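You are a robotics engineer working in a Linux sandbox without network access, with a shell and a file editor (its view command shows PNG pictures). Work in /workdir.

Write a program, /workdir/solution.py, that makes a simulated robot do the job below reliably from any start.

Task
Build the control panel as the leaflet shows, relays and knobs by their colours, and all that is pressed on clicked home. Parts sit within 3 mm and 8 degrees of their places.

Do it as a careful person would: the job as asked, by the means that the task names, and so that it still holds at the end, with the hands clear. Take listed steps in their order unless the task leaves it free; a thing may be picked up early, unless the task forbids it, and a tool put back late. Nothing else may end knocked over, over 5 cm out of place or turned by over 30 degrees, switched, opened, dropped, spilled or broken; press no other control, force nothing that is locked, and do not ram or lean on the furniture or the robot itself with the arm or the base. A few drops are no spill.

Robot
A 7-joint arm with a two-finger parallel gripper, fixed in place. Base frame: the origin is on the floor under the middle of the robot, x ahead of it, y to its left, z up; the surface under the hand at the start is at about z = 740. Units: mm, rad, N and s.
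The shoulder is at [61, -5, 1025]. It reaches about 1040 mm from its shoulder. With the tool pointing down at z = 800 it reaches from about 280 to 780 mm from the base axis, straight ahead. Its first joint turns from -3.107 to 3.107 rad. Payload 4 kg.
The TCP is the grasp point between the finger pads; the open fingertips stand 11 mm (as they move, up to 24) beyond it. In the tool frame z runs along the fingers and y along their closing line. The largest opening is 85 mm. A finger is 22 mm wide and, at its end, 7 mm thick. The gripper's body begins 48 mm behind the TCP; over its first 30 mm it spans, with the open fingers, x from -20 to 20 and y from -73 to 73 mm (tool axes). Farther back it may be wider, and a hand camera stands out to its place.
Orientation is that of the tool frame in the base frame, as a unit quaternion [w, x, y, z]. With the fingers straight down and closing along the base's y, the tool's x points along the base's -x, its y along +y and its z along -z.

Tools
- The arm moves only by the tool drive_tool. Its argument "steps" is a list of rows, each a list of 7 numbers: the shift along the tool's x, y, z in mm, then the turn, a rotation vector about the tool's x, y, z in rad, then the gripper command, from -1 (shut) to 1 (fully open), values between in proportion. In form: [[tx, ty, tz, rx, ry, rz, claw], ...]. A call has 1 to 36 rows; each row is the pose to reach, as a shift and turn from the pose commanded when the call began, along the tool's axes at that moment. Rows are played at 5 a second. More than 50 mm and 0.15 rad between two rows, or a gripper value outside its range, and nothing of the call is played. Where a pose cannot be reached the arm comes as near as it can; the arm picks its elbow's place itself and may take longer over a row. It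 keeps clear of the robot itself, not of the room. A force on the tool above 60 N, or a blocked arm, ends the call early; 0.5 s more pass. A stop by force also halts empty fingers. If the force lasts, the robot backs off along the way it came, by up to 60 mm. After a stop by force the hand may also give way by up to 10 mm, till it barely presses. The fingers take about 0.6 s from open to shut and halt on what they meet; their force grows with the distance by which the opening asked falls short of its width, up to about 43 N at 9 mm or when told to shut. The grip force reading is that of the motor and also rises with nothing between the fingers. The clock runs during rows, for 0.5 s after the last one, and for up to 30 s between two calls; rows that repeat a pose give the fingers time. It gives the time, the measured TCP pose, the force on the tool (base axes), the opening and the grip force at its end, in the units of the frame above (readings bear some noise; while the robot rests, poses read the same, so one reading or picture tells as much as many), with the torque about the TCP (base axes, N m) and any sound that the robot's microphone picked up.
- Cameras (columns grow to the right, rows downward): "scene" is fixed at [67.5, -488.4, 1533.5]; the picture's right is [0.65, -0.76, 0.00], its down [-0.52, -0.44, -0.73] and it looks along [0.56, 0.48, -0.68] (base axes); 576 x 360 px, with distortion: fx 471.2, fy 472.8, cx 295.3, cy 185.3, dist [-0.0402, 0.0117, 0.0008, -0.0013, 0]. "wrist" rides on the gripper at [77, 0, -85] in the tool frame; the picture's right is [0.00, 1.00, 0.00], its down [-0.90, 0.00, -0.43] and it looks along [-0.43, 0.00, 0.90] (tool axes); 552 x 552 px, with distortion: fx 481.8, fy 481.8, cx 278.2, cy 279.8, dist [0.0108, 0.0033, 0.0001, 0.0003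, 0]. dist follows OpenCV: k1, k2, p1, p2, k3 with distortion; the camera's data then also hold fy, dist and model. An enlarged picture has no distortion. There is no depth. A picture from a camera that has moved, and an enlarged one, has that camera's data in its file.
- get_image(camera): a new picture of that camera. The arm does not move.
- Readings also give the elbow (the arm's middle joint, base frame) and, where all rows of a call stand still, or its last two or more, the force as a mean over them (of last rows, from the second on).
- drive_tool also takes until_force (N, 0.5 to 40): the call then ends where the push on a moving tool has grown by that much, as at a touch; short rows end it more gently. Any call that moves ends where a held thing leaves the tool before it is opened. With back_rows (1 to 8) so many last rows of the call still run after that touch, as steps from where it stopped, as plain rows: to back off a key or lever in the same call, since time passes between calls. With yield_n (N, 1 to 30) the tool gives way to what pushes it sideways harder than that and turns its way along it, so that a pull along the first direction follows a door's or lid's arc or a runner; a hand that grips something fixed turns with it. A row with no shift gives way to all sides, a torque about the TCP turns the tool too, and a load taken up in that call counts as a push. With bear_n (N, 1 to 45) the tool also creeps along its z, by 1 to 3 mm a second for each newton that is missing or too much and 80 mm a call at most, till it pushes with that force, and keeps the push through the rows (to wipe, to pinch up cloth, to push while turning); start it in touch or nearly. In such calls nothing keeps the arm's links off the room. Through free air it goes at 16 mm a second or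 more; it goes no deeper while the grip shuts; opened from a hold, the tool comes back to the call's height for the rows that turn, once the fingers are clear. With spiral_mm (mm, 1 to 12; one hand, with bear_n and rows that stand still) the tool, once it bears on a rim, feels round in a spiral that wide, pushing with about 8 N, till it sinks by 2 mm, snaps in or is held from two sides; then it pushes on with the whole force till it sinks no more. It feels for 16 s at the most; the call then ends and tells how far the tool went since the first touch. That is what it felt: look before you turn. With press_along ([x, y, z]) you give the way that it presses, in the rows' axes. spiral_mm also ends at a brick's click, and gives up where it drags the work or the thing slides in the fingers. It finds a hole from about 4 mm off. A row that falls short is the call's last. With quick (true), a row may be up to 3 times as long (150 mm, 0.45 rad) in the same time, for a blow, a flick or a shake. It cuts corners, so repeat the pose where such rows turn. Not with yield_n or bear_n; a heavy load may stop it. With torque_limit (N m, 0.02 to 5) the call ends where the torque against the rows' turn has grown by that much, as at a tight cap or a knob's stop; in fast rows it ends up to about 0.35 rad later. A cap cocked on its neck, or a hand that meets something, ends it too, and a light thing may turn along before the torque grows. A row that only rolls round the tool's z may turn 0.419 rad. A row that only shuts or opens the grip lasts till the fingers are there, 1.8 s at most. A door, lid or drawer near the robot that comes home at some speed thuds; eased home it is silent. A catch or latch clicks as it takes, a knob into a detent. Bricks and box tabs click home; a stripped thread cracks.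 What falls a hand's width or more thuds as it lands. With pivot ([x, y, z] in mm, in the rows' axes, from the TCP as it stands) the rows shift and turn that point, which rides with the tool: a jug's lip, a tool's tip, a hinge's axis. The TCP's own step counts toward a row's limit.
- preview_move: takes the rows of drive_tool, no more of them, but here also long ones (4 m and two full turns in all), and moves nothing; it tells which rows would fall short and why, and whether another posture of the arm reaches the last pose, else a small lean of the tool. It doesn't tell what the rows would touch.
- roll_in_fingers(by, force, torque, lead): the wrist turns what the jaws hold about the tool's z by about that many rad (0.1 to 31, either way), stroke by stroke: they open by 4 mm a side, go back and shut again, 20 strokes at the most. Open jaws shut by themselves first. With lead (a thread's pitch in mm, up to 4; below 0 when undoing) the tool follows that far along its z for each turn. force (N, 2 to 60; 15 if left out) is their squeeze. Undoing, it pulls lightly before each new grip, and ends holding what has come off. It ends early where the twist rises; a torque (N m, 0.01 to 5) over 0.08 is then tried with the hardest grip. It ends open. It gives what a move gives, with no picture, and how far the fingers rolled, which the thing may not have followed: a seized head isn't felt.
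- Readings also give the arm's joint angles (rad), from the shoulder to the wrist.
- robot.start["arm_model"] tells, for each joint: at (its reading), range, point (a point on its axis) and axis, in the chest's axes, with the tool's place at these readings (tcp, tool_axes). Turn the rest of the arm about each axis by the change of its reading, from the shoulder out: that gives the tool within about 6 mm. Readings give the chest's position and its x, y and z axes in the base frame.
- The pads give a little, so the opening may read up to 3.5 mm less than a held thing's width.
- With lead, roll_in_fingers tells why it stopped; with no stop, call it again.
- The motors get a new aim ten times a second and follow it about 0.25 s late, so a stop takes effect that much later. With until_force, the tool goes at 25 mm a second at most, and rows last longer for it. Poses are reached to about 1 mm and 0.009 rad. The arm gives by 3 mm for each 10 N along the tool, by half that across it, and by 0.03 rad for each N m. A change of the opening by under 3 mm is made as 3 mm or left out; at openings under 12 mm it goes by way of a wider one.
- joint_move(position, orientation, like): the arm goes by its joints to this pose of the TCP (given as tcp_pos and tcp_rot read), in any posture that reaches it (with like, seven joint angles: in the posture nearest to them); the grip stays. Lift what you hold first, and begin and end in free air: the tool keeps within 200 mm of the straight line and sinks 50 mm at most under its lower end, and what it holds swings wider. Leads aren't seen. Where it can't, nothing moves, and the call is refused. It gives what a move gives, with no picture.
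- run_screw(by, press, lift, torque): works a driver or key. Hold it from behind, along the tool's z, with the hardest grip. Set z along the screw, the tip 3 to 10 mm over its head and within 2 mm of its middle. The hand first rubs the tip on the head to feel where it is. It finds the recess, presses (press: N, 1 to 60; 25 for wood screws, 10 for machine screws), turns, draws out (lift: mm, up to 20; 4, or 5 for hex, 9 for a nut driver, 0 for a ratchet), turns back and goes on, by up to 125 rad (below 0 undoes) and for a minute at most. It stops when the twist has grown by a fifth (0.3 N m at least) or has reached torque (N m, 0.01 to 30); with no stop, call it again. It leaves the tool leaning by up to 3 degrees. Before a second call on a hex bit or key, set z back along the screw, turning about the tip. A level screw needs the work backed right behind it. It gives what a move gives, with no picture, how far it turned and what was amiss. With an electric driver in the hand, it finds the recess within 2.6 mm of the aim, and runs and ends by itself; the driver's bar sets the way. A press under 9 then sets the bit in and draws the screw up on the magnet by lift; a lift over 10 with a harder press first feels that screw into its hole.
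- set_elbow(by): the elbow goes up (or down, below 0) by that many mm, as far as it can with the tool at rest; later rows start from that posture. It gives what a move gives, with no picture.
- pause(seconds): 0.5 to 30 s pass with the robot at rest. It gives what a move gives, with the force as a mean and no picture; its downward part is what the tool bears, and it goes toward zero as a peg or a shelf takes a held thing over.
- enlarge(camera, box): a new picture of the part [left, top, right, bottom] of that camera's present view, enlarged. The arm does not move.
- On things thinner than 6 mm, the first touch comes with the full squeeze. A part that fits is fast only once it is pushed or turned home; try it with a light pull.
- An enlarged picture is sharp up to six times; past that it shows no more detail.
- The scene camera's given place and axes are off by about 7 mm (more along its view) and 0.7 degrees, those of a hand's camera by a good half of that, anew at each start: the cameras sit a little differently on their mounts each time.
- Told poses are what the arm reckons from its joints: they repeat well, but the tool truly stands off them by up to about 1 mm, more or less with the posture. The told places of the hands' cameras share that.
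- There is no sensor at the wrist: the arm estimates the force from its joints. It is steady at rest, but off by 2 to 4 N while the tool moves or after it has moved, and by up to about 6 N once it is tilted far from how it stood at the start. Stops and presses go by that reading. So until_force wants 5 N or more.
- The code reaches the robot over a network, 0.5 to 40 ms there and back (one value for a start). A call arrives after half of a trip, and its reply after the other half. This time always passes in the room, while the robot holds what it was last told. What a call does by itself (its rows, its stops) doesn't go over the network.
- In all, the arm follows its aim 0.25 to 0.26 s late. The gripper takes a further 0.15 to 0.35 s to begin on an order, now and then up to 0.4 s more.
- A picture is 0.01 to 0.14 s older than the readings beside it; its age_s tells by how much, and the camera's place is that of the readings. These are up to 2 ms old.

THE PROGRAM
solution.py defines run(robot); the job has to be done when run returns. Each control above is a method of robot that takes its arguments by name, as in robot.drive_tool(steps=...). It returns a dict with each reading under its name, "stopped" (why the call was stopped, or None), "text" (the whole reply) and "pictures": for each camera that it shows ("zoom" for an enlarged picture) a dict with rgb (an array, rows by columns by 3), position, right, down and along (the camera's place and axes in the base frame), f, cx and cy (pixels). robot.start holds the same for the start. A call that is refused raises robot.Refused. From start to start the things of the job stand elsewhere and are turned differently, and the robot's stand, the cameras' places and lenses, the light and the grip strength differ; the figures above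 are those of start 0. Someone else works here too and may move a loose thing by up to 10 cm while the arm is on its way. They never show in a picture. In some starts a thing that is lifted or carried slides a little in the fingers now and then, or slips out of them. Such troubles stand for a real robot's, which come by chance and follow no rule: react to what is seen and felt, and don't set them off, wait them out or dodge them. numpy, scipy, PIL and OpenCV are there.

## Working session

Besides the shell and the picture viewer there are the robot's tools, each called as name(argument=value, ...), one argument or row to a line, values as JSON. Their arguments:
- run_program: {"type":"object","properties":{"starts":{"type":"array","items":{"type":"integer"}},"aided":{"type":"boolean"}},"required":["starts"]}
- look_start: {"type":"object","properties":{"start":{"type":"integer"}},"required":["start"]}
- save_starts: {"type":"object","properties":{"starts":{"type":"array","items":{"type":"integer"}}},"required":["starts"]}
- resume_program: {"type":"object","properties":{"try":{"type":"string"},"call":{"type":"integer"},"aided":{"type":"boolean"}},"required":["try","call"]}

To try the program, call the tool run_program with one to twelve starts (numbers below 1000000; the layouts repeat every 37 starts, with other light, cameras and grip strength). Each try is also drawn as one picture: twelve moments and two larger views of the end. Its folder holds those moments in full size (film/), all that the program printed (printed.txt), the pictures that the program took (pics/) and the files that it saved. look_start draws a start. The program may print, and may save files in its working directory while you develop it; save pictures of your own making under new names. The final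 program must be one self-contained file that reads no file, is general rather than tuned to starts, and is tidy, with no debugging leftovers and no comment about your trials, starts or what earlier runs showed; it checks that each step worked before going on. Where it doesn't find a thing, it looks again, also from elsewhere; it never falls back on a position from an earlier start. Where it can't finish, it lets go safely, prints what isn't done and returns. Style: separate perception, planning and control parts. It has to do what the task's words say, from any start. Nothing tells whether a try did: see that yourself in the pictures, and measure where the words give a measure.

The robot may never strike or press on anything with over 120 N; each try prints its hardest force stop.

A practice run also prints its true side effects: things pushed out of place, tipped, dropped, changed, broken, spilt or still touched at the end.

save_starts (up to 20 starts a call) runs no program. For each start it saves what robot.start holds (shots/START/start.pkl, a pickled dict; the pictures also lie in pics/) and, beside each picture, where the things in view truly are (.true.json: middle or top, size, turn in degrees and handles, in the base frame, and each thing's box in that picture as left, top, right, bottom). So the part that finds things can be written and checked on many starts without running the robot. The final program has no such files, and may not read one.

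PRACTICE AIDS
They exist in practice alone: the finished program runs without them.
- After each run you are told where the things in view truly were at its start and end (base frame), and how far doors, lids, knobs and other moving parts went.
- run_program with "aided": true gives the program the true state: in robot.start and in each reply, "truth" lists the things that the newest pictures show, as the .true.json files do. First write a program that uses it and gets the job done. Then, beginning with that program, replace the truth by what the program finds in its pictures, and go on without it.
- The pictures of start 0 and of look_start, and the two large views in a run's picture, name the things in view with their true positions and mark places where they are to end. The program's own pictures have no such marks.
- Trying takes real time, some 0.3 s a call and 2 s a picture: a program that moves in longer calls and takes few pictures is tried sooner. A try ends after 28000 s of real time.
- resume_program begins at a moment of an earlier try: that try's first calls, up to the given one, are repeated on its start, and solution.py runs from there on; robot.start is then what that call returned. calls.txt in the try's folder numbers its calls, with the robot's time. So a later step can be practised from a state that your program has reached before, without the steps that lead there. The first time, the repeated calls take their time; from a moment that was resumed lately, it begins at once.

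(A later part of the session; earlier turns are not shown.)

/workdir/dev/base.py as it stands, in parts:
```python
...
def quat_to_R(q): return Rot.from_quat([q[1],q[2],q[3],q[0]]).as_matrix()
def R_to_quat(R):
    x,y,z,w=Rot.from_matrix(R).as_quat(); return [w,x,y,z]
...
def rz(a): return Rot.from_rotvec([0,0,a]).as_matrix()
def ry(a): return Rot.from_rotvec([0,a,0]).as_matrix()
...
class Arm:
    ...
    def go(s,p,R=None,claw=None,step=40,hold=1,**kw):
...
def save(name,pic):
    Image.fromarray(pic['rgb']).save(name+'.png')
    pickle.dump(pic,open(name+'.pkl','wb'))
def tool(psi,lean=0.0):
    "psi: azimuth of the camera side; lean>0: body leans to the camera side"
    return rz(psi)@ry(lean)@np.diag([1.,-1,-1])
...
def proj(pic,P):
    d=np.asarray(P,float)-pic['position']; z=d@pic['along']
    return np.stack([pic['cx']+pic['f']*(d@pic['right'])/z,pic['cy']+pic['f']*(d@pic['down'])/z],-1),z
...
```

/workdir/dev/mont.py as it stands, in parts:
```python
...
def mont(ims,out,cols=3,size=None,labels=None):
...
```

View /workdir/view/a.png

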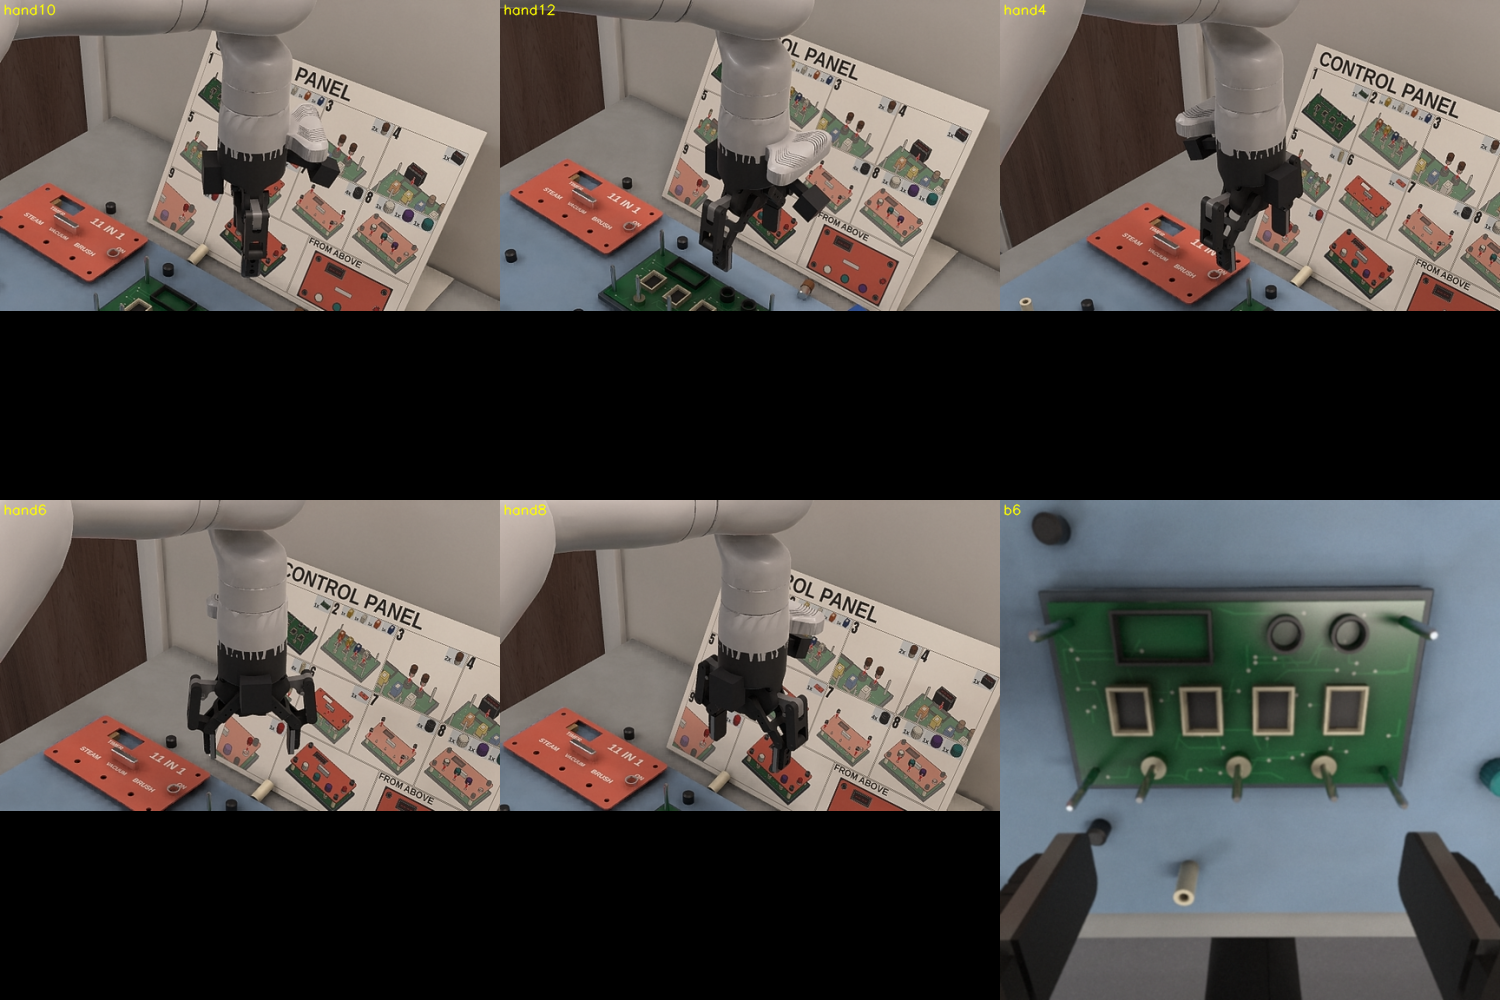

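View /workdir/view/b.png

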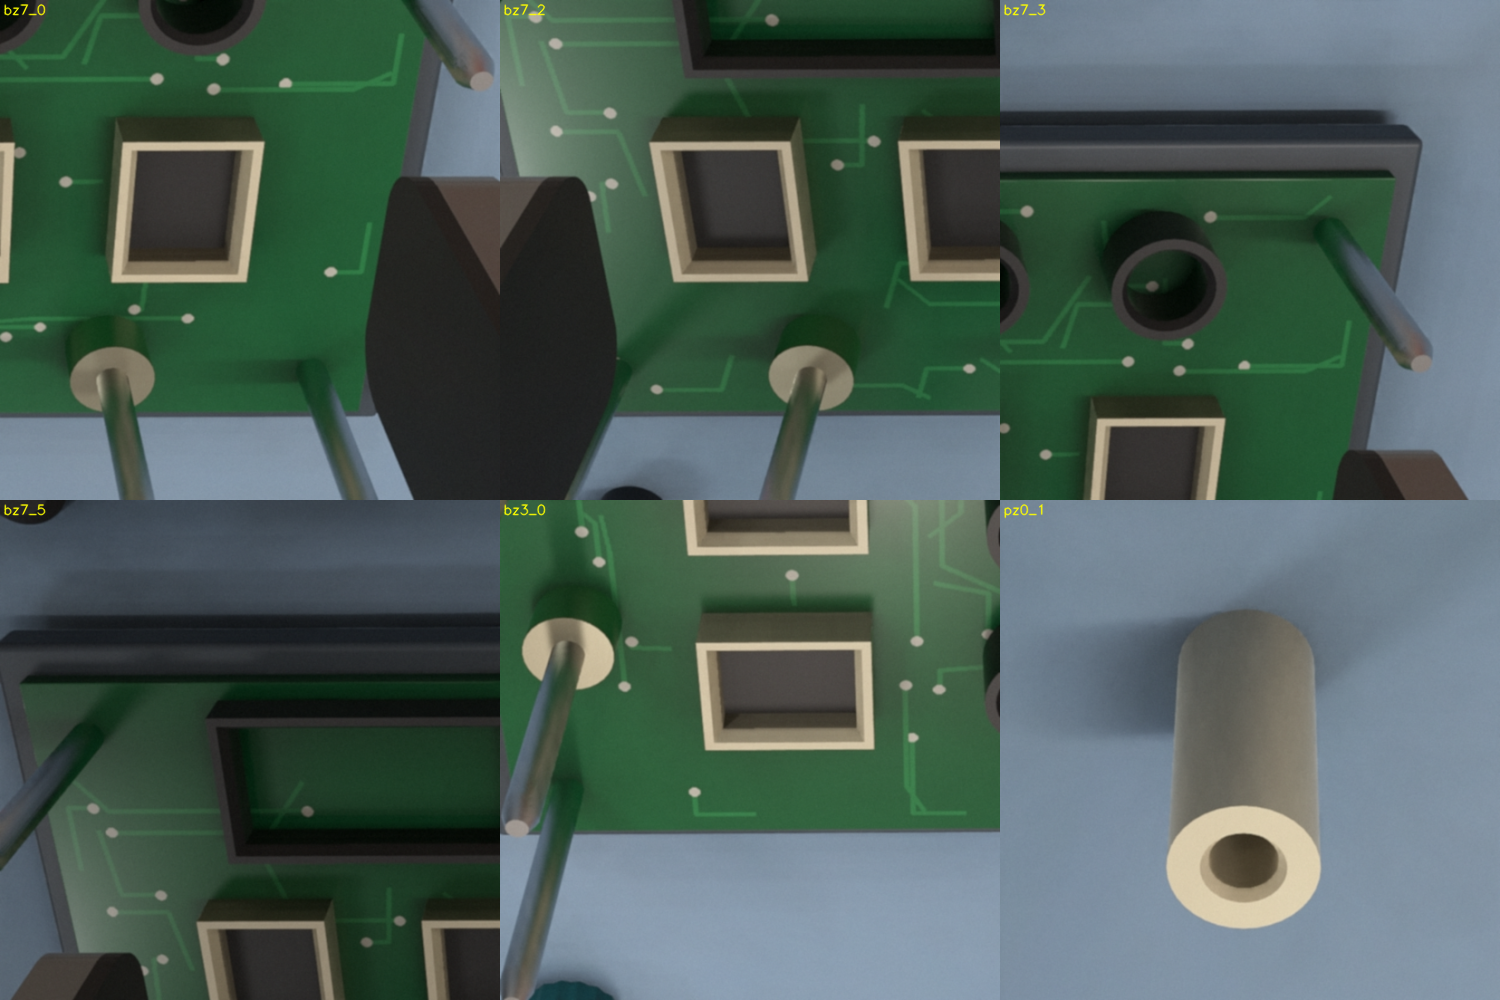

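```bash
cd /workdir && cat >> dev/base.py <<'EOF'
class Kin:
    def __init__(s,start):
        m=start['arm_model']; C=np.array(start['chest axes']).T; c=np.array(start['chest position'])
        s.q0=np.array(m['at']); s.lim=np.array(m['range'])
        s.P=np.array(m['point'])@C.T+c; s.A=np.array(m['axis'])@C.T; s.A/=np.linalg.norm(s.A,axis=1)[:,None]
        s.p0=C@m['tcp']+c; s.R0=C@np.array(m['tool_axes']).T
        p,R,P,A=s.fk(np.zeros(7))
        s.S=np.array([P[0][0],P[0][1],P[1][2]]); s.l1=P[3][2]-P[1][2]; s.l2=P[5][2]-P[3][2]; s.l3=p[2]-P[5][2]; s.d=P[5][1]-P[0][1]
    def fk(s,q):
        R=np.eye(3); t=np.zeros(3); P=[];A=[]
        for i in range(7):
            P.append(R@s.P[i]+t); A.append(R@s.A[i])
            Ri=Rot.from_rotvec(s.A[i]*(q[i]-s.q0[i])).as_matrix()
            t=t+R@(s.P[i]-Ri@s.P[i]); R=R@Ri
        return R@s.p0+t,R@s.R0,np.array(P),np.array(A)
    def ik(s,p,R):
        W=np.asarray(p)-s.l3*R[:,2]-s.S; rho=np.hypot(W[0],W[1])
        q1=np.arctan2(W[1],W[0])-np.arcsin(s.d/rho); r=np.sqrt(rho**2-s.d**2)
        c=(r*r+W[2]**2-s.l1**2-s.l2**2)/(2*s.l1*s.l2)
        if abs(c)>1: return None
        q4=np.arccos(c); q2=np.arctan2(r,W[2])-np.arctan2(s.l2*np.sin(q4),s.l1+s.l2*c)
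        M=(rz(q1)@ry(q2+q4)).T@R@np.diag([-1.,-1,1])
        q6=np.arccos(M[2,2]); q5=-np.arctan2(M[1,2],M[0,2]); q7=-np.arctan2(M[2,1],-M[2,0])
        return np.array([q1,q2,0,q4,q5,q6,q7])
def jmove(a,k,p,R):
    q=k.ik(p,R)
    a.last=a.r.joint_move(position=[float(v) for v in p],orientation=[float(v) for v in R_to_quat(R)],like=[float(v) for v in q])
    a.p,a.R=np.array(p,float),R
    return q
def sync(a):
    a.p=np.array(a.last['tcp_pos'],float); a.R=quat_to_R(a.last['tcp_rot'])
def brief(r): return ' | '.join(l for l in r['text'].split('\n') if not l.startswith(('chest','elbow','joints allow','joint angles')))
EOF
cat dev/base.py > solution.py; cat >> solution.py <<'EOF'
def run(robot):
    import time
    np.set_printoptions(precision=3,suppress=True)
    a=Arm(robot); k=Kin(robot.start)
    print(k.S,k.l1,k.l2,k.l3,k.d,k.fk(np.zeros(7))[:2])
    sc=robot.start['pictures']['scene']
    al,ri,dn=sc['along'],sc['right'],sc['down']
    p=sc['position']+600*al+ri*60
    for name,x,y in (('side',-dn,-al),('front',-al,dn),('back',al,-dn)):
        z=ri; y=np.cross(z,x)
        R=Rot.from_matrix(np.array([x,y,z]).T).as_matrix()
        t=time.time()
        try: q=jmove(a,k,p,R)
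        except robot.Refused as e: print(e); continue
        print(name,q,a.last['joint angles'],time.time()-t,brief(a.last))
        for claw in ((1,-0.5,-1) if name!='back' else (0,)):
            a.go(a.p,claw=claw,hold=5); print(brief(a.last))
            zz=robot.enlarge(camera='scene',box=[110,90,400,272])['pictures']['zoom']; zz['cmd']=(np.array(a.last['tcp_pos']),quat_to_R(a.last['tcp_rot'])); save(f'{name}{claw}',zz)
    q=jmove(a,k,[480,-80,900],tool(0)); print(q,a.last['joint angles'])
    for claw in (1,0.6,0.2,-0.2,-0.5,-0.7,-1):
        a.go([480,-80,785],claw=claw,hold=6); print(claw,brief(a.last))
        pic=robot.get_image(camera='wrist')['pictures']['wrist']; save(f'f{claw}',pic)
        a.go([480,-80,750],step=1,hold=0,until_force=6); print('   touch',brief(a.last))
        r=robot.drive_tool(steps=[[0,0,0,0,0,0,claw]]*3); print('   stay',brief(r))
        r=robot.drive_tool(steps=[[0,0,-10,0,0,0,claw]]*3); print('   up10',brief(r)); a.last=r
        sync(a)
EOF
```

```text
(no output)
```

run_program(
  starts=[0],
  aided=true,
)

```text
start 0: the program ran to its end; ended at 69 s after 39 calls; force stops 0; side effects: none; picture: runs/006_start0/film.png
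truly, at the start (base frame, mm): spacer pillar middle [486.0, 49.0, 767.0], turned -101.0 degrees; spacer pillar middle [452.0, 229.0, 767.0], turned 58.0 degrees; spacer pillar middle [783.0, 101.0, 751.0], turned -96.0 degrees; spacer pillar middle [479.0, 318.0, 767.0], turned -1.0 degrees; faceplate middle [693.0, 279.0, 769.0], turned -90.0 degrees; blue relay middle [764.0, -169.0, 759.0], turned -5.0 degrees; orange relay middle [745.0, -223.0, 759.0], turned -49.0 degrees; white relay middle [639.0, -257.0, 759.0], turned 0.0 degrees; yellow relay middle [684.0, -365.0, 759.0], turned 27.0 degrees; fuse carrier middle [764.0, -86.0, 758.0], turned 168.0 degrees; fuse carrier middle [466.0, -224.0, 758.0], turned 118.0 degrees; timer module middle [537.0, -274.0, 762.0], turned 98.0 degrees; retaining cap middle [525.0, 114.0, 757.0], turned 104.0 degrees; retaining cap middle [543.0, 276.0, 757.0], turned -100.0 degrees; retaining cap middle [786.0, 281.0, 747.0], turned -54.0 degrees; retaining cap middle [727.0, 108.0, 757.0], turned -175.0 degrees
truly, at the end (base frame, mm): spacer pillar middle [486.0, 49.0, 767.0], turned -101.0 degrees; spacer pillar middle [452.0, 229.0, 767.0], turned 58.0 degrees; spacer pillar middle [783.0, 101.0, 751.0], turned -96.0 degrees; spacer pillar middle [479.0, 318.0, 767.0], turned -1.0 degrees; faceplate middle [693.0, 279.0, 769.0], turned -90.0 degrees; blue relay middle [764.0, -169.0, 759.0], turned -5.0 degrees; orange relay middle [745.0, -223.0, 759.0], turned -50.0 degrees; white relay middle [639.0, -257.0, 759.0], turned 0.0 degrees; yellow relay middle [684.0, -365.0, 759.0], turned 27.0 degrees; fuse carrier middle [779.0, -50.0, 748.0], turned 73.0 degrees; fuse carrier middle [467.0, -224.0, 759.0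], turned 38.0 degrees; timer module middle [537.0, -274.0, 762.0], turned 98.0 degrees; retaining cap middle [525.0, 114.0, 757.0], turned 104.0 degrees; retaining cap middle [543.0, 276.0, 757.0], turned -100.0 degrees; teal knob middle [571.0, -176.0, 759.0], turned -105.0 degrees; purple knob middle [576.0, -223.0, 759.0], turned -90.0 degrees
 clock: 51.4 | tcp_pos: [480.3, -79.8, 773.7] | tcp_rot: [-0.001, 1.0, 0.001, 0.001] | contact_force: [-1.1, 0.7, 2.0] | mean force: [-0.98, 0.68, 1.99] | torque: [0.02, -0.04, 0.04] | finger_gap: 21.2 | grip_force: 0.2
   up10 clock: 52.5 | tcp_pos: [479.9, -79.9, 783.2] | tcp_rot: [-0.001, 1.0, 0.001, 0.001] | contact_force: [-0.6, 0.0, -1.9] | mean force: [-0.82, -0.18, -1.7] | torque: [0.15, -0.19, -0.06] | finger_gap: 21.2 | grip_force: 0.0
-0.7 clock: 54.5 | tcp_pos: [480.2, -80.3, 784.9] | tcp_rot: [-0.001, 1.0, 0.001, 0.001] | contact_force: [-1.2, 0.1, -0.9] | mean force: [-1.21, 0.13, -0.95] | torque: [0.1, -0.18, -0.23] | finger_gap: 13.3 | grip_force: 0.2
   touch clock: 58.4 | tcp_pos: [480.4, -80.0, 773.8] | tcp_rot: [-0.001, 1.0, 0.001, 0.0] | contact_force: [-0.6, 0.3, 3.0] | torque: [0.11, 0.0, -0.06] | finger_gap: 13.3 | grip_force: 0.0 | stopped in row 16: the force on the tool changed by as much as was asked; the commanded pose now lies on the row's line, as far along as the tool got
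   stay clock: 59.6 | tcp_pos: [480.4, -80.0, 773.8] | tcp_rot: [-0.001, 1.0, 0.001, 0.001] | contact_force: [-0.5, 0.4, 2.7] | mean force: [-0.58, 0.38, 2.73] | torque: [0.1, 0.01, -0.07] | finger_gap: 13.3 | grip_force: 0.0
   up10 clock: 60.7 | tcp_pos: [479.7, -79.7, 783.5] | tcp_rot: [-0.001, 1.0, 0.001, 0.001] | contact_force: [0.6, 0.1, -2.4] | mean force: [0.43, 0.14, -2.05] | torque: [0.26, 0.06, -0.19] | finger_gap: 13.3 | grip_force: 0.0
-1 clock: 62.7 | tcp_pos: [480.2, -80.4, 785.3] | tcp_rot: [-0.001, 1.0, 0.001, 0.001] | contact_force: [-0.8, 0.4, -1.8] | mean force: [-0.65, 0.42, -1.83] | torque: [0.09, -0.18, -0.06] | finger_gap: 0.0 | grip_force: 32.1
   touch clock: 66.6 | tcp_pos: [481.1, -80.5, 773.3] | tcp_rot: [-0.001, 1.0, 0.002, 0.001] | contact_force: [-0.2, 0.2, 2.0] | torque: [-0.05, 0.14, -0.05] | finger_gap: 0.0 | grip_force: 31.8 | stopped in row 16: the force on the tool changed by as much as was asked; the commanded pose now lies on the row's line, as far along as the tool got
   stay clock: 67.8 | tcp_pos: [481.1, -80.5, 773.3] | tcp_rot: [-0.001, 1.0, 0.002, 0.001] | contact_force: [-0.2, 0.1, 2.0] | mean force: [-0.2, 0.11, 1.97] | torque: [-0.04, 0.15, -0.05] | finger_gap: 0.0 | grip_force: 31.9
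   up10 clock: 68.9 | tcp_pos: [480.3, -80.3, 783.1] | tcp_rot: [-0.001, 1.0, 0.002, 0.001] | contact_force: [0.0, -0.4, -1.7] | mean force: [-0.07, -0.48, -1.47] | torque: [0.3, -0.04, -0.1] | finger_gap: 0.0 | grip_force: 32.2
```

```bash
cd /workdir && cat runs/006_start0/printed.txt | sed 's/tcp_rot[^|]*|//; s/torque[^|]*|//' | cut -c1-330
```

```text
[  59.9      0.124 1024.8  ] 420.7936856622787 314.2698410952428 309.5000328001888 1.1481597175751639 (array([  59.98 ,    1.502, 2069.364]), array([[-1.   ,  0.001,  0.   ],
       [-0.001, -1.   , -0.   ],
       [ 0.   , -0.   ,  1.   ]]))
it found no way there; nothing moved
it found no way there; nothing moved
it found no way there; nothing moved
[-0.191  0.445  0.     1.795 -0.     0.901  0.191] [-0.173, 0.445, 0.028, 1.796, -0.017, 0.901, 0.209]
1 clock: 9.7 | tcp_pos: [480.4, -80.0, 785.2] |  contact_force: [-0.8, 0.3, 0.2] | mean force: [-0.69, 0.31, 0.12] |  finger_gap: 85.2 | grip_force: 0.0
   touch clock: 16.0 | tcp_pos: [480.2, -80.1, 760.5] |  contact_force: [-0.3, 0.9, 2.0] |  finger_gap: 85.2 | grip_force: 0.2 | stopped in row 28: the force on the tool changed by as much as was asked; the commanded pose now lies on the row's line, as far along as the tool got
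   stay clock: 17.2 | tcp_pos: [480.1, -80.1, 760.5] |  contact_force: [-0.6, 0.8, 1.8] | mean force: [-0.43, 0.84, 1.86] |  finger_gap: 85.2 | grip_force: 0.4
   up10 clock: 18.3 | tcp_pos: [479.9, -80.0, 770.3] |  contact_force: [0.0, 0.1, -2.5] | mean force: [-0.15, 0.22, -2.09] |  finger_gap: 85.2 | grip_force: 0.1
0.6 clock: 20.3 | tcp_pos: [479.9, -80.4, 784.7] |  contact_force: [-0.7, 0.2, -1.3] | mean force: [-0.73, 0.2, -1.24] |  finger_gap: 68.3 | grip_force: 0.1
   touch clock: 25.6 | tcp_pos: [480.8, -80.4, 766.4] |  contact_force: [-0.4, 0.8, 2.6] |  finger_gap: 68.3 | grip_force: 0.3 | stopped in row 23: the force on the tool changed by as much as was asked; the commanded pose now lies on the row's line, as far along as the tool got
   stay clock: 26.7 | tcp_pos: [480.8, -80.4, 766.4] |  contact_force: [-0.6, 0.6, 2.5] | mean force: [-0.6, 0.63, 2.39] |  finger_gap: 68.3 | grip_force: 0.0
   up10 clock: 27.9 | tcp_pos: [480.1, -79.9, 776.1] |  contact_force: [-0.1, 0.9, -1.5] | mean force: [-0.18, 0.92, -1.34] |  finger_gap: 68.3 | grip_force: 0.0
0.2 clock: 29.8 | tcp_pos: [480.1, -80.0, 784.7] |  contact_force: [0.3, 0.7, -1.6] | mean force: [0.29, 0.74, -1.56] |  finger_gap: 51.2 | grip_force: 0.1
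   touch clock: 34.2 | tcp_pos: [480.3, -80.1, 770.3] |  contact_force: [0.0, 0.9, 2.8] |  finger_gap: 51.2 | grip_force: 0.6 | stopped in row 18: the force on the tool changed by as much as was asked; the commanded pose now lies on the row's line, as far along as the tool got
   stay clock: 35.4 | tcp_pos: [480.3, -80.1, 770.3] |  contact_force: [-0.1, 0.9, 2.7] | mean force: [-0.12, 0.85, 2.71] |  finger_gap: 51.2 | grip_force: 0.1
   up10 clock: 36.5 | tcp_pos: [479.7, -80.0, 780.1] |  contact_force: [0.4, 1.0, -2.1] | mean force: [0.3, 1.08, -1.96] |  finger_gap: 51.2 | grip_force: 0.1
-0.2 clock: 38.5 | tcp_pos: [480.5, -80.1, 785.0] |  contact_force: [-1.1, 1.4, -2.5] | mean force: [-1.02, 1.41, -2.38] |  finger_gap: 34.3 | grip_force: 0.1
   touch clock: 42.4 | tcp_pos: [480.7, -80.1, 772.9] |  contact_force: [-0.1, 0.2, 1.5] |  finger_gap: 34.3 | grip_force: 0.1 | stopped in row 16: the force on the tool changed by as much as was asked; the commanded pose now lies on the row's line, as far along as the tool got
   stay clock: 43.5 | tcp_pos: [480.7, -80.1, 772.9] |  contact_force: [-0.2, 0.1, 1.5] | mean force: [-0.19, 0.19, 1.44] |  finger_gap: 34.3 | grip_force: 0.1
   up10 clock: 44.7 | tcp_pos: [480.4, -80.1, 783.1] |  contact_force: [-0.3, 0.0, -1.8] | mean force: [-0.36, 0.12, -1.69] |  finger_gap: 34.3 | grip_force: 0.0
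-0.5 clock: 46.6 | tcp_pos: [480.0, -79.6, 784.2] |  contact_force: [-0.1, 0.1, -2.2] | mean force: [-0.15, 0.06, -2.18] |  finger_gap: 21.2 | grip_force: 0.0
   touch clock: 50.3 | tcp_pos: [480.3, -79.7, 773.7] |  contact_force: [-0.9, 0.6, 2.0] |  finger_gap: 21.2 | grip_force: 0.0 | stopped in row 14: the force on the tool changed by as much as was asked; the commanded pose now lies on the row's line, as far along as the tool got
   stay clock: 51.4 | tcp_pos: [480.3, -79.8, 773.7] |  contact_force: [-1.1, 0.7, 2.0] | mean force: [-0.98, 0.68, 1.99] |  finger_gap: 21.2 | grip_force: 0.2
   up10 clock: 52.5 | tcp_pos: [479.9, -79.9, 783.2] |  contact_force: [-0.6, 0.0, -1.9] | mean force: [-0.82, -0.18, -1.7] |  finger_gap: 21.2 | grip_force: 0.0
-0.7 clock: 54.5 | tcp_pos: [480.2, -80.3, 784.9] |  contact_force: [-1.2, 0.1, -0.9] | mean force: [-1.21, 0.13, -0.95] |  finger_gap: 13.3 | grip_force: 0.2
   touch clock: 58.4 | tcp_pos: [480.4, -80.0, 773.8] |  contact_force: [-0.6, 0.3, 3.0] |  finger_gap: 13.3 | grip_force: 0.0 | stopped in row 16: the force on the tool changed by as much as was asked; the commanded pose now lies on the row's line, as far along as the tool got
   stay clock: 59.6 | tcp_pos: [480.4, -80.0, 773.8] |  contact_force: [-0.5, 0.4, 2.7] | mean force: [-0.58, 0.38, 2.73] |  finger_gap: 13.3 | grip_force: 0.0
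   up10 clock: 60.7 | tcp_pos: [479.7, -79.7, 783.5] |  contact_force: [0.6, 0.1, -2.4] | mean force: [0.43, 0.14, -2.05] |  finger_gap: 13.3 | grip_force: 0.0
-1 clock: 62.7 | tcp_pos: [480.2, -80.4, 785.3] |  contact_force: [-0.8, 0.4, -1.8] | mean force: [-0.65, 0.42, -1.83] |  finger_gap: 0.0 | grip_force: 32.1
   touch clock: 66.6 | tcp_pos: [481.1, -80.5, 773.3] |  contact_force: [-0.2, 0.2, 2.0] |  finger_gap: 0.0 | grip_force: 31.8 | stopped in row 16: the force on the tool changed by as much as was asked; the commanded pose now lies on the row's line, as far along as the tool got
   stay clock: 67.8 | tcp_pos: [481.1, -80.5, 773.3] |  contact_force: [-0.2, 0.1, 2.0] | mean force: [-0.2, 0.11, 1.97] |  finger_gap: 0.0 | grip_force: 31.9
   up10 clock: 68.9 | tcp_pos: [480.3, -80.3, 783.1] |  contact_force: [0.0, -0.4, -1.7] | mean force: [-0.07, -0.48, -1.47] |  finger_gap: 0.0 | grip_force: 32.2
```

```bash
cd /workdir && cat >> dev/base.py <<'EOF'
def travel(a,k,p,R,claw=None):
    if claw is not None: a.claw=claw
    q1=k.ik(p,R); q0=np.array(a.last['joint angles'])
    if q1 is None or np.any(q1<k.lim[:,0]) or np.any(q1>k.lim[:,1]): print('no ik',p,q1); return False
    for n in range(1,100):
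        poses=[(a.p,a.R)]+[k.fk(q0+(q1-q0)*i/n)[:2] for i in range(1,n)]+[(np.array(p,float),R)]
        if all(np.linalg.norm(u[0]-v[0])<45 and Rot.from_matrix(u[1].T@v[1]).magnitude()<0.14 for u,v in zip(poses,poses[1:])): break
    poses=poses[1:]+[poses[-1]]*2
    for i in range(0,len(poses),36):
        ch=poses[i:i+36]
        rows=[[float(v) for v in (*(a.R.T@(u-a.p)),*Rot.from_matrix(a.R.T@V).as_rotvec(),a.claw)] for u,V in ch]
        a.last=a.r.drive_tool(steps=rows); a.p,a.R=ch[-1]
        if a.last['stopped']: print('STOP',a.last['stopped']); sync(a); return False
    return True
def tr(r,name): return [(t['centre'],t['yaw'],t['tilt']) for t in r['truth'] if name in t['name']]
EOF
cat dev/base.py > solution.py; cat >> solution.py <<'EOF'
def run(robot):
    np.set_printoptions(precision=3,suppress=True)
    a=Arm(robot); k=Kin(robot.start)
    sc=robot.start['pictures']['scene']
    al,ri,dn=sc['along'],sc['right'],sc['down']
    p=sc['position']+650*al
    for name,ys in (('side',[al,-al]),('front',None),('back',None)):
        best=None
        for th in np.arange(0,6.28,0.1):
            z=ri*np.cos(th)+dn*np.sin(th)
            for s in (1,-1):
                if ys: y=al*s; x=np.cross(y,z)
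                else: x=-al if name=='front' else al; y=np.cross(z,x)
                R=Rot.from_matrix(np.array([x,y,z]).T).as_matrix(); q=k.ik(p+z*70,R)
                if q is None: continue
                m=min((q-k.lim[:,0]).min(),(k.lim[:,1]-q).min(),q[5])
                if best is None or m>best[0]: best=(m,p+z*70,R)
        print(name,best[0])
        if not travel(a,k,best[1],best[2]): continue
        for claw in ((1,-0.5) if name!='back' else (-1,)):
            a.go(a.p,claw=claw,hold=5); print(tr(a.last,'fuse'))
            zz=robot.enlarge(camera='scene',box=[135,85,455,285])['pictures']['zoom']; zz['cmd']=(np.array(a.last['tcp_pos']),quat_to_R(a.last['tcp_rot'])); save(f'{name}{claw}',zz)
    travel(a,k,[480,-80,900],tool(0),-1)
    for i in range(3): r=robot.pause(seconds=5); print(r['clock'],tr(r,'fuse'))
    a.go([480,-80,785],hold=6)
    for i in range(4): r=robot.pause(seconds=5); print('low',r['clock'],tr(r,'fuse'))
    a.go([480,-80,750],step=1,hold=0,until_force=6); print('touch',tr(a.last,'fuse'))
    for i in range(3): r=robot.pause(seconds=2); print('touch',r['clock'],tr(r,'fuse'))
    r=robot.drive_tool(steps=[[0,0,-40,0,0,0,-1]]*3)
    for i in range(6): r=robot.pause(seconds=5); print('up',r['clock'],tr(r,'fuse'))
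    print(tr(robot.get_image(camera='scene'),'fuse'))
EOF
```

```text
(no output)
```

run_program(
  starts=[0],
  aided=true,
)

```text
start 0: the program ran to its end; ended at 120 s after 35 calls; force stops 0; side effects: none; picture: runs/007_start0/film.png
truly, at the start (base frame, mm): spacer pillar middle [486.0, 49.0, 767.0], turned -101.0 degrees; spacer pillar middle [452.0, 229.0, 767.0], turned 58.0 degrees; spacer pillar middle [783.0, 101.0, 751.0], turned -96.0 degrees; spacer pillar middle [479.0, 318.0, 767.0], turned -1.0 degrees; faceplate middle [693.0, 279.0, 769.0], turned -90.0 degrees; blue relay middle [764.0, -169.0, 759.0], turned -5.0 degrees; orange relay middle [745.0, -223.0, 759.0], turned -49.0 degrees; white relay middle [639.0, -257.0, 759.0], turned 0.0 degrees; yellow relay middle [684.0, -365.0, 759.0], turned 27.0 degrees; fuse carrier middle [764.0, -86.0, 758.0], turned 168.0 degrees; fuse carrier middle [466.0, -224.0, 758.0], turned 118.0 degrees; timer module middle [537.0, -274.0, 762.0], turned 98.0 degrees; retaining cap middle [525.0, 114.0, 757.0], turned 104.0 degrees; retaining cap middle [543.0, 276.0, 757.0], turned -100.0 degrees; retaining cap middle [786.0, 281.0, 747.0], turned -54.0 degrees; retaining cap middle [727.0, 108.0, 757.0], turned -175.0 degrees
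truly, at the end (base frame, mm): spacer pillar middle [486.0, 49.0, 767.0], turned -101.0 degrees; spacer pillar middle [452.0, 229.0, 767.0], turned 58.0 degrees; spacer pillar middle [783.0, 101.0, 751.0], turned -96.0 degrees; spacer pillar middle [479.0, 318.0, 767.0], turned -1.0 degrees; faceplate middle [693.0, 279.0, 769.0], turned -90.0 degrees; blue relay middle [764.0, -169.0, 759.0], turned -5.0 degrees; orange relay middle [745.0, -223.0, 759.0], turned -50.0 degrees; white relay middle [639.0, -257.0, 759.0], turned 0.0 degrees; yellow relay middle [684.0, -365.0, 759.0], turned 27.0 degrees; fuse carrier middle [787.0, -51.0, 748.0], turned -3.0 degrees; fuse carrier middle [467.0, -224.0, 759.0], turned 38.0 degrees; timer module middle [537.0, -274.0, 762.0], turned 98.0 degrees; retaining cap middle [525.0, 114.0, 757.0], turned 104.0 degrees; retaining cap middle [543.0, 276.0, 757.0], turned -100.0 degrees; teal knob middle [571.0, -176.0, 759.0], turned -105.0 degrees; purple knob middle [576.0, -223.0, 759.0], turned -90.0 degrees
side 0.6983961282523514
[([764.0, -86.0, 758.0], 168.0, 90), ([466.0, -224.0, 758.0], 118.0, 90)]
[([764.0, -86.0, 758.0], 168.0, 90), ([466.0, -224.0, 758.0], 118.0, 90)]
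front 0.5599576295723356
[([764.0, -86.0, 758.0], 168.0, 90), ([466.0, -224.0, 758.0], 118.0, 90)]
[([764.0, -86.0, 758.0], 168.0, 90), ([466.0, -224.0, 758.0], 118.0, 90)]
back 0.6983961282523514
[([764.0, -86.0, 758.0], 168.0, 90), ([466.0, -224.0, 758.0], 118.0, 90)]
38.6 [([764.0, -86.0, 758.0], 168.0, 90), ([466.0, -224.0, 758.0], 118.0, 90)]
44.1 [([764.0, -86.0, 758.0], 168.0, 90), ([466.0, -224.0, 758.0], 118.0, 90)]
49.6 [([764.0, -86.0, 758.0], 168.0, 90), ([466.0, -224.0, 758.0], 118.0, 90)]
low 57.5 [([764.0, -86.0, 758.0], 168.0, 90), ([466.0, -224.0, 758.0], 118.0, 90)]
low 63.1 [([764.0, -86.0, 758.0], 168.0, 90), ([466.0, -224.0, 758.0], 118.0, 90)]
low 68.6 [([764.0, -86.0, 758.0], 168.0, 90), ([466.0, -224.0, 758.0], 118.0, 90)]
low 74.2 [([764.0, -86.0, 758.0], 168.0, 90), ([466.0, -224.0, 758.0], 118.0, 90)]
touch [([784.0, -50.0, 748.0], 2.0, 83), ([467.0, -224.0, 758.0], 37.0, 90)]
touch 80.5 [([787.0, -51.0, 748.0], -3.0, 83), ([467.0, -224.0, 758.0], 37.0, 90)]
touch 83.0 [([787.0, -51.0, 748.0], -3.0, 83), ([467.0, -224.0, 758.0], 37.0, 90)]
touch 85.6 [([787.0, -51.0, 748.0], -3.0, 83), ([467.0, -224.0, 758.0], 37.0, 90)]
up 92.2 [([787.0, -51.0, 748.0], -3.0, 83), ([467.0, -224.0, 759.0], 38.0, 90)]
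up 97.8 [([787.0, -51.0, 748.0], -3.0, 83), ([467.0, -224.0, 759.0], 38.0, 90)]
up 103.3 [([787.0, -51.0, 748.0], -3.0, 83), ([467.0, -224.0, 759.0], 38.0, 90)]
up 108.9 [([787.0, -51.0, 748.0], -3.0, 83), ([467.0, -224.0, 759.0], 38.0, 90)]
up 114.4 [([787.0, -51.0, 748.0], -3.0, 83), ([467.0, -224.0, 759.0], 38.0, 90)]
up 120.0 [([787.0, -51.0, 748.0], -3.0, 83), ([467.0, -224.0, 759.0], 38.0, 90)]
[([787.0, -51.0, 748.0], -3.0, 83), ([467.0, -224.0, 759.0], 38.0, 90)]
```

```bash
cd /workdir && cat runs/007_start0/printed.txt | cut -c1-200 | head -12; ls runs/007_start0
```

```text
side 0.6983961282523514
[([764.0, -86.0, 758.0], 168.0, 90), ([466.0, -224.0, 758.0], 118.0, 90)]
[([764.0, -86.0, 758.0], 168.0, 90), ([466.0, -224.0, 758.0], 118.0, 90)]
front 0.5599576295723356
[([764.0, -86.0, 758.0], 168.0, 90), ([466.0, -224.0, 758.0], 118.0, 90)]
[([764.0, -86.0, 758.0], 168.0, 90), ([466.0, -224.0, 758.0], 118.0, 90)]
back 0.6983961282523514
[([764.0, -86.0, 758.0], 168.0, 90), ([466.0, -224.0, 758.0], 118.0, 90)]
38.6 [([764.0, -86.0, 758.0], 168.0, 90), ([466.0, -224.0, 758.0], 118.0, 90)]
44.1 [([764.0, -86.0, 758.0], 168.0, 90), ([466.0, -224.0, 758.0], 118.0, 90)]
49.6 [([764.0, -86.0, 758.0], 168.0, 90), ([466.0, -224.0, 758.0], 118.0, 90)]
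low 57.5 [([764.0, -86.0, 758.0], 168.0, 90), ([466.0, -224.0, 758.0], 118.0, 90)]
back-1.pkl
back-1.png
calls.txt
film
film.png
front-0.5.pkl
front-0.5.png
front1.pkl
front1.png
pics
printed.txt
side-0.5.pkl
side-0.5.png
side1.pkl
side1.png
solution.py
```

```bash
cd /workdir && cat > /tmp/h.py <<'EOF'
import sys; sys.path.insert(0,'dev')
from base import *; import cv2; from mont import mont
ims=[]
for n in ('side1','front1','front-0.5','back-1'):
    p=pickle.load(open(f'runs/007_start0/{n}.pkl','rb')); t,R=p['cmd']
    im=(255*(p['rgb']/255.)**0.6).astype(np.uint8); k=1.7; im=cv2.resize(im,None,fx=k,fy=k,interpolation=cv2.INTER_CUBIC)
    ax=0 if 'side' in n else 1
    def P(a,z):
        v=np.zeros(3); v[ax]=a; v[2]=z; return tuple(int(x*k) for x in proj(p,t+R@v)[0])
    for a in range(-100,121,20):
        for z in range(-200,41,20): cv2.circle(im,P(a,z),2 if a and z else 3,(255,255,0) if a and z else (255,0,0),-1)
        cv2.putText(im,str(a),P(a,45),0,0.45,(0,255,255),1)
    for z in range(-200,41,20): cv2.putText(im,str(z),P(-108,z),0,0.45,(0,255,255),1)
    ims.append(im)
mont(ims,'view/a.png',2,979)
EOF
python3 /tmp/h.py
```

```text
(no output)
```

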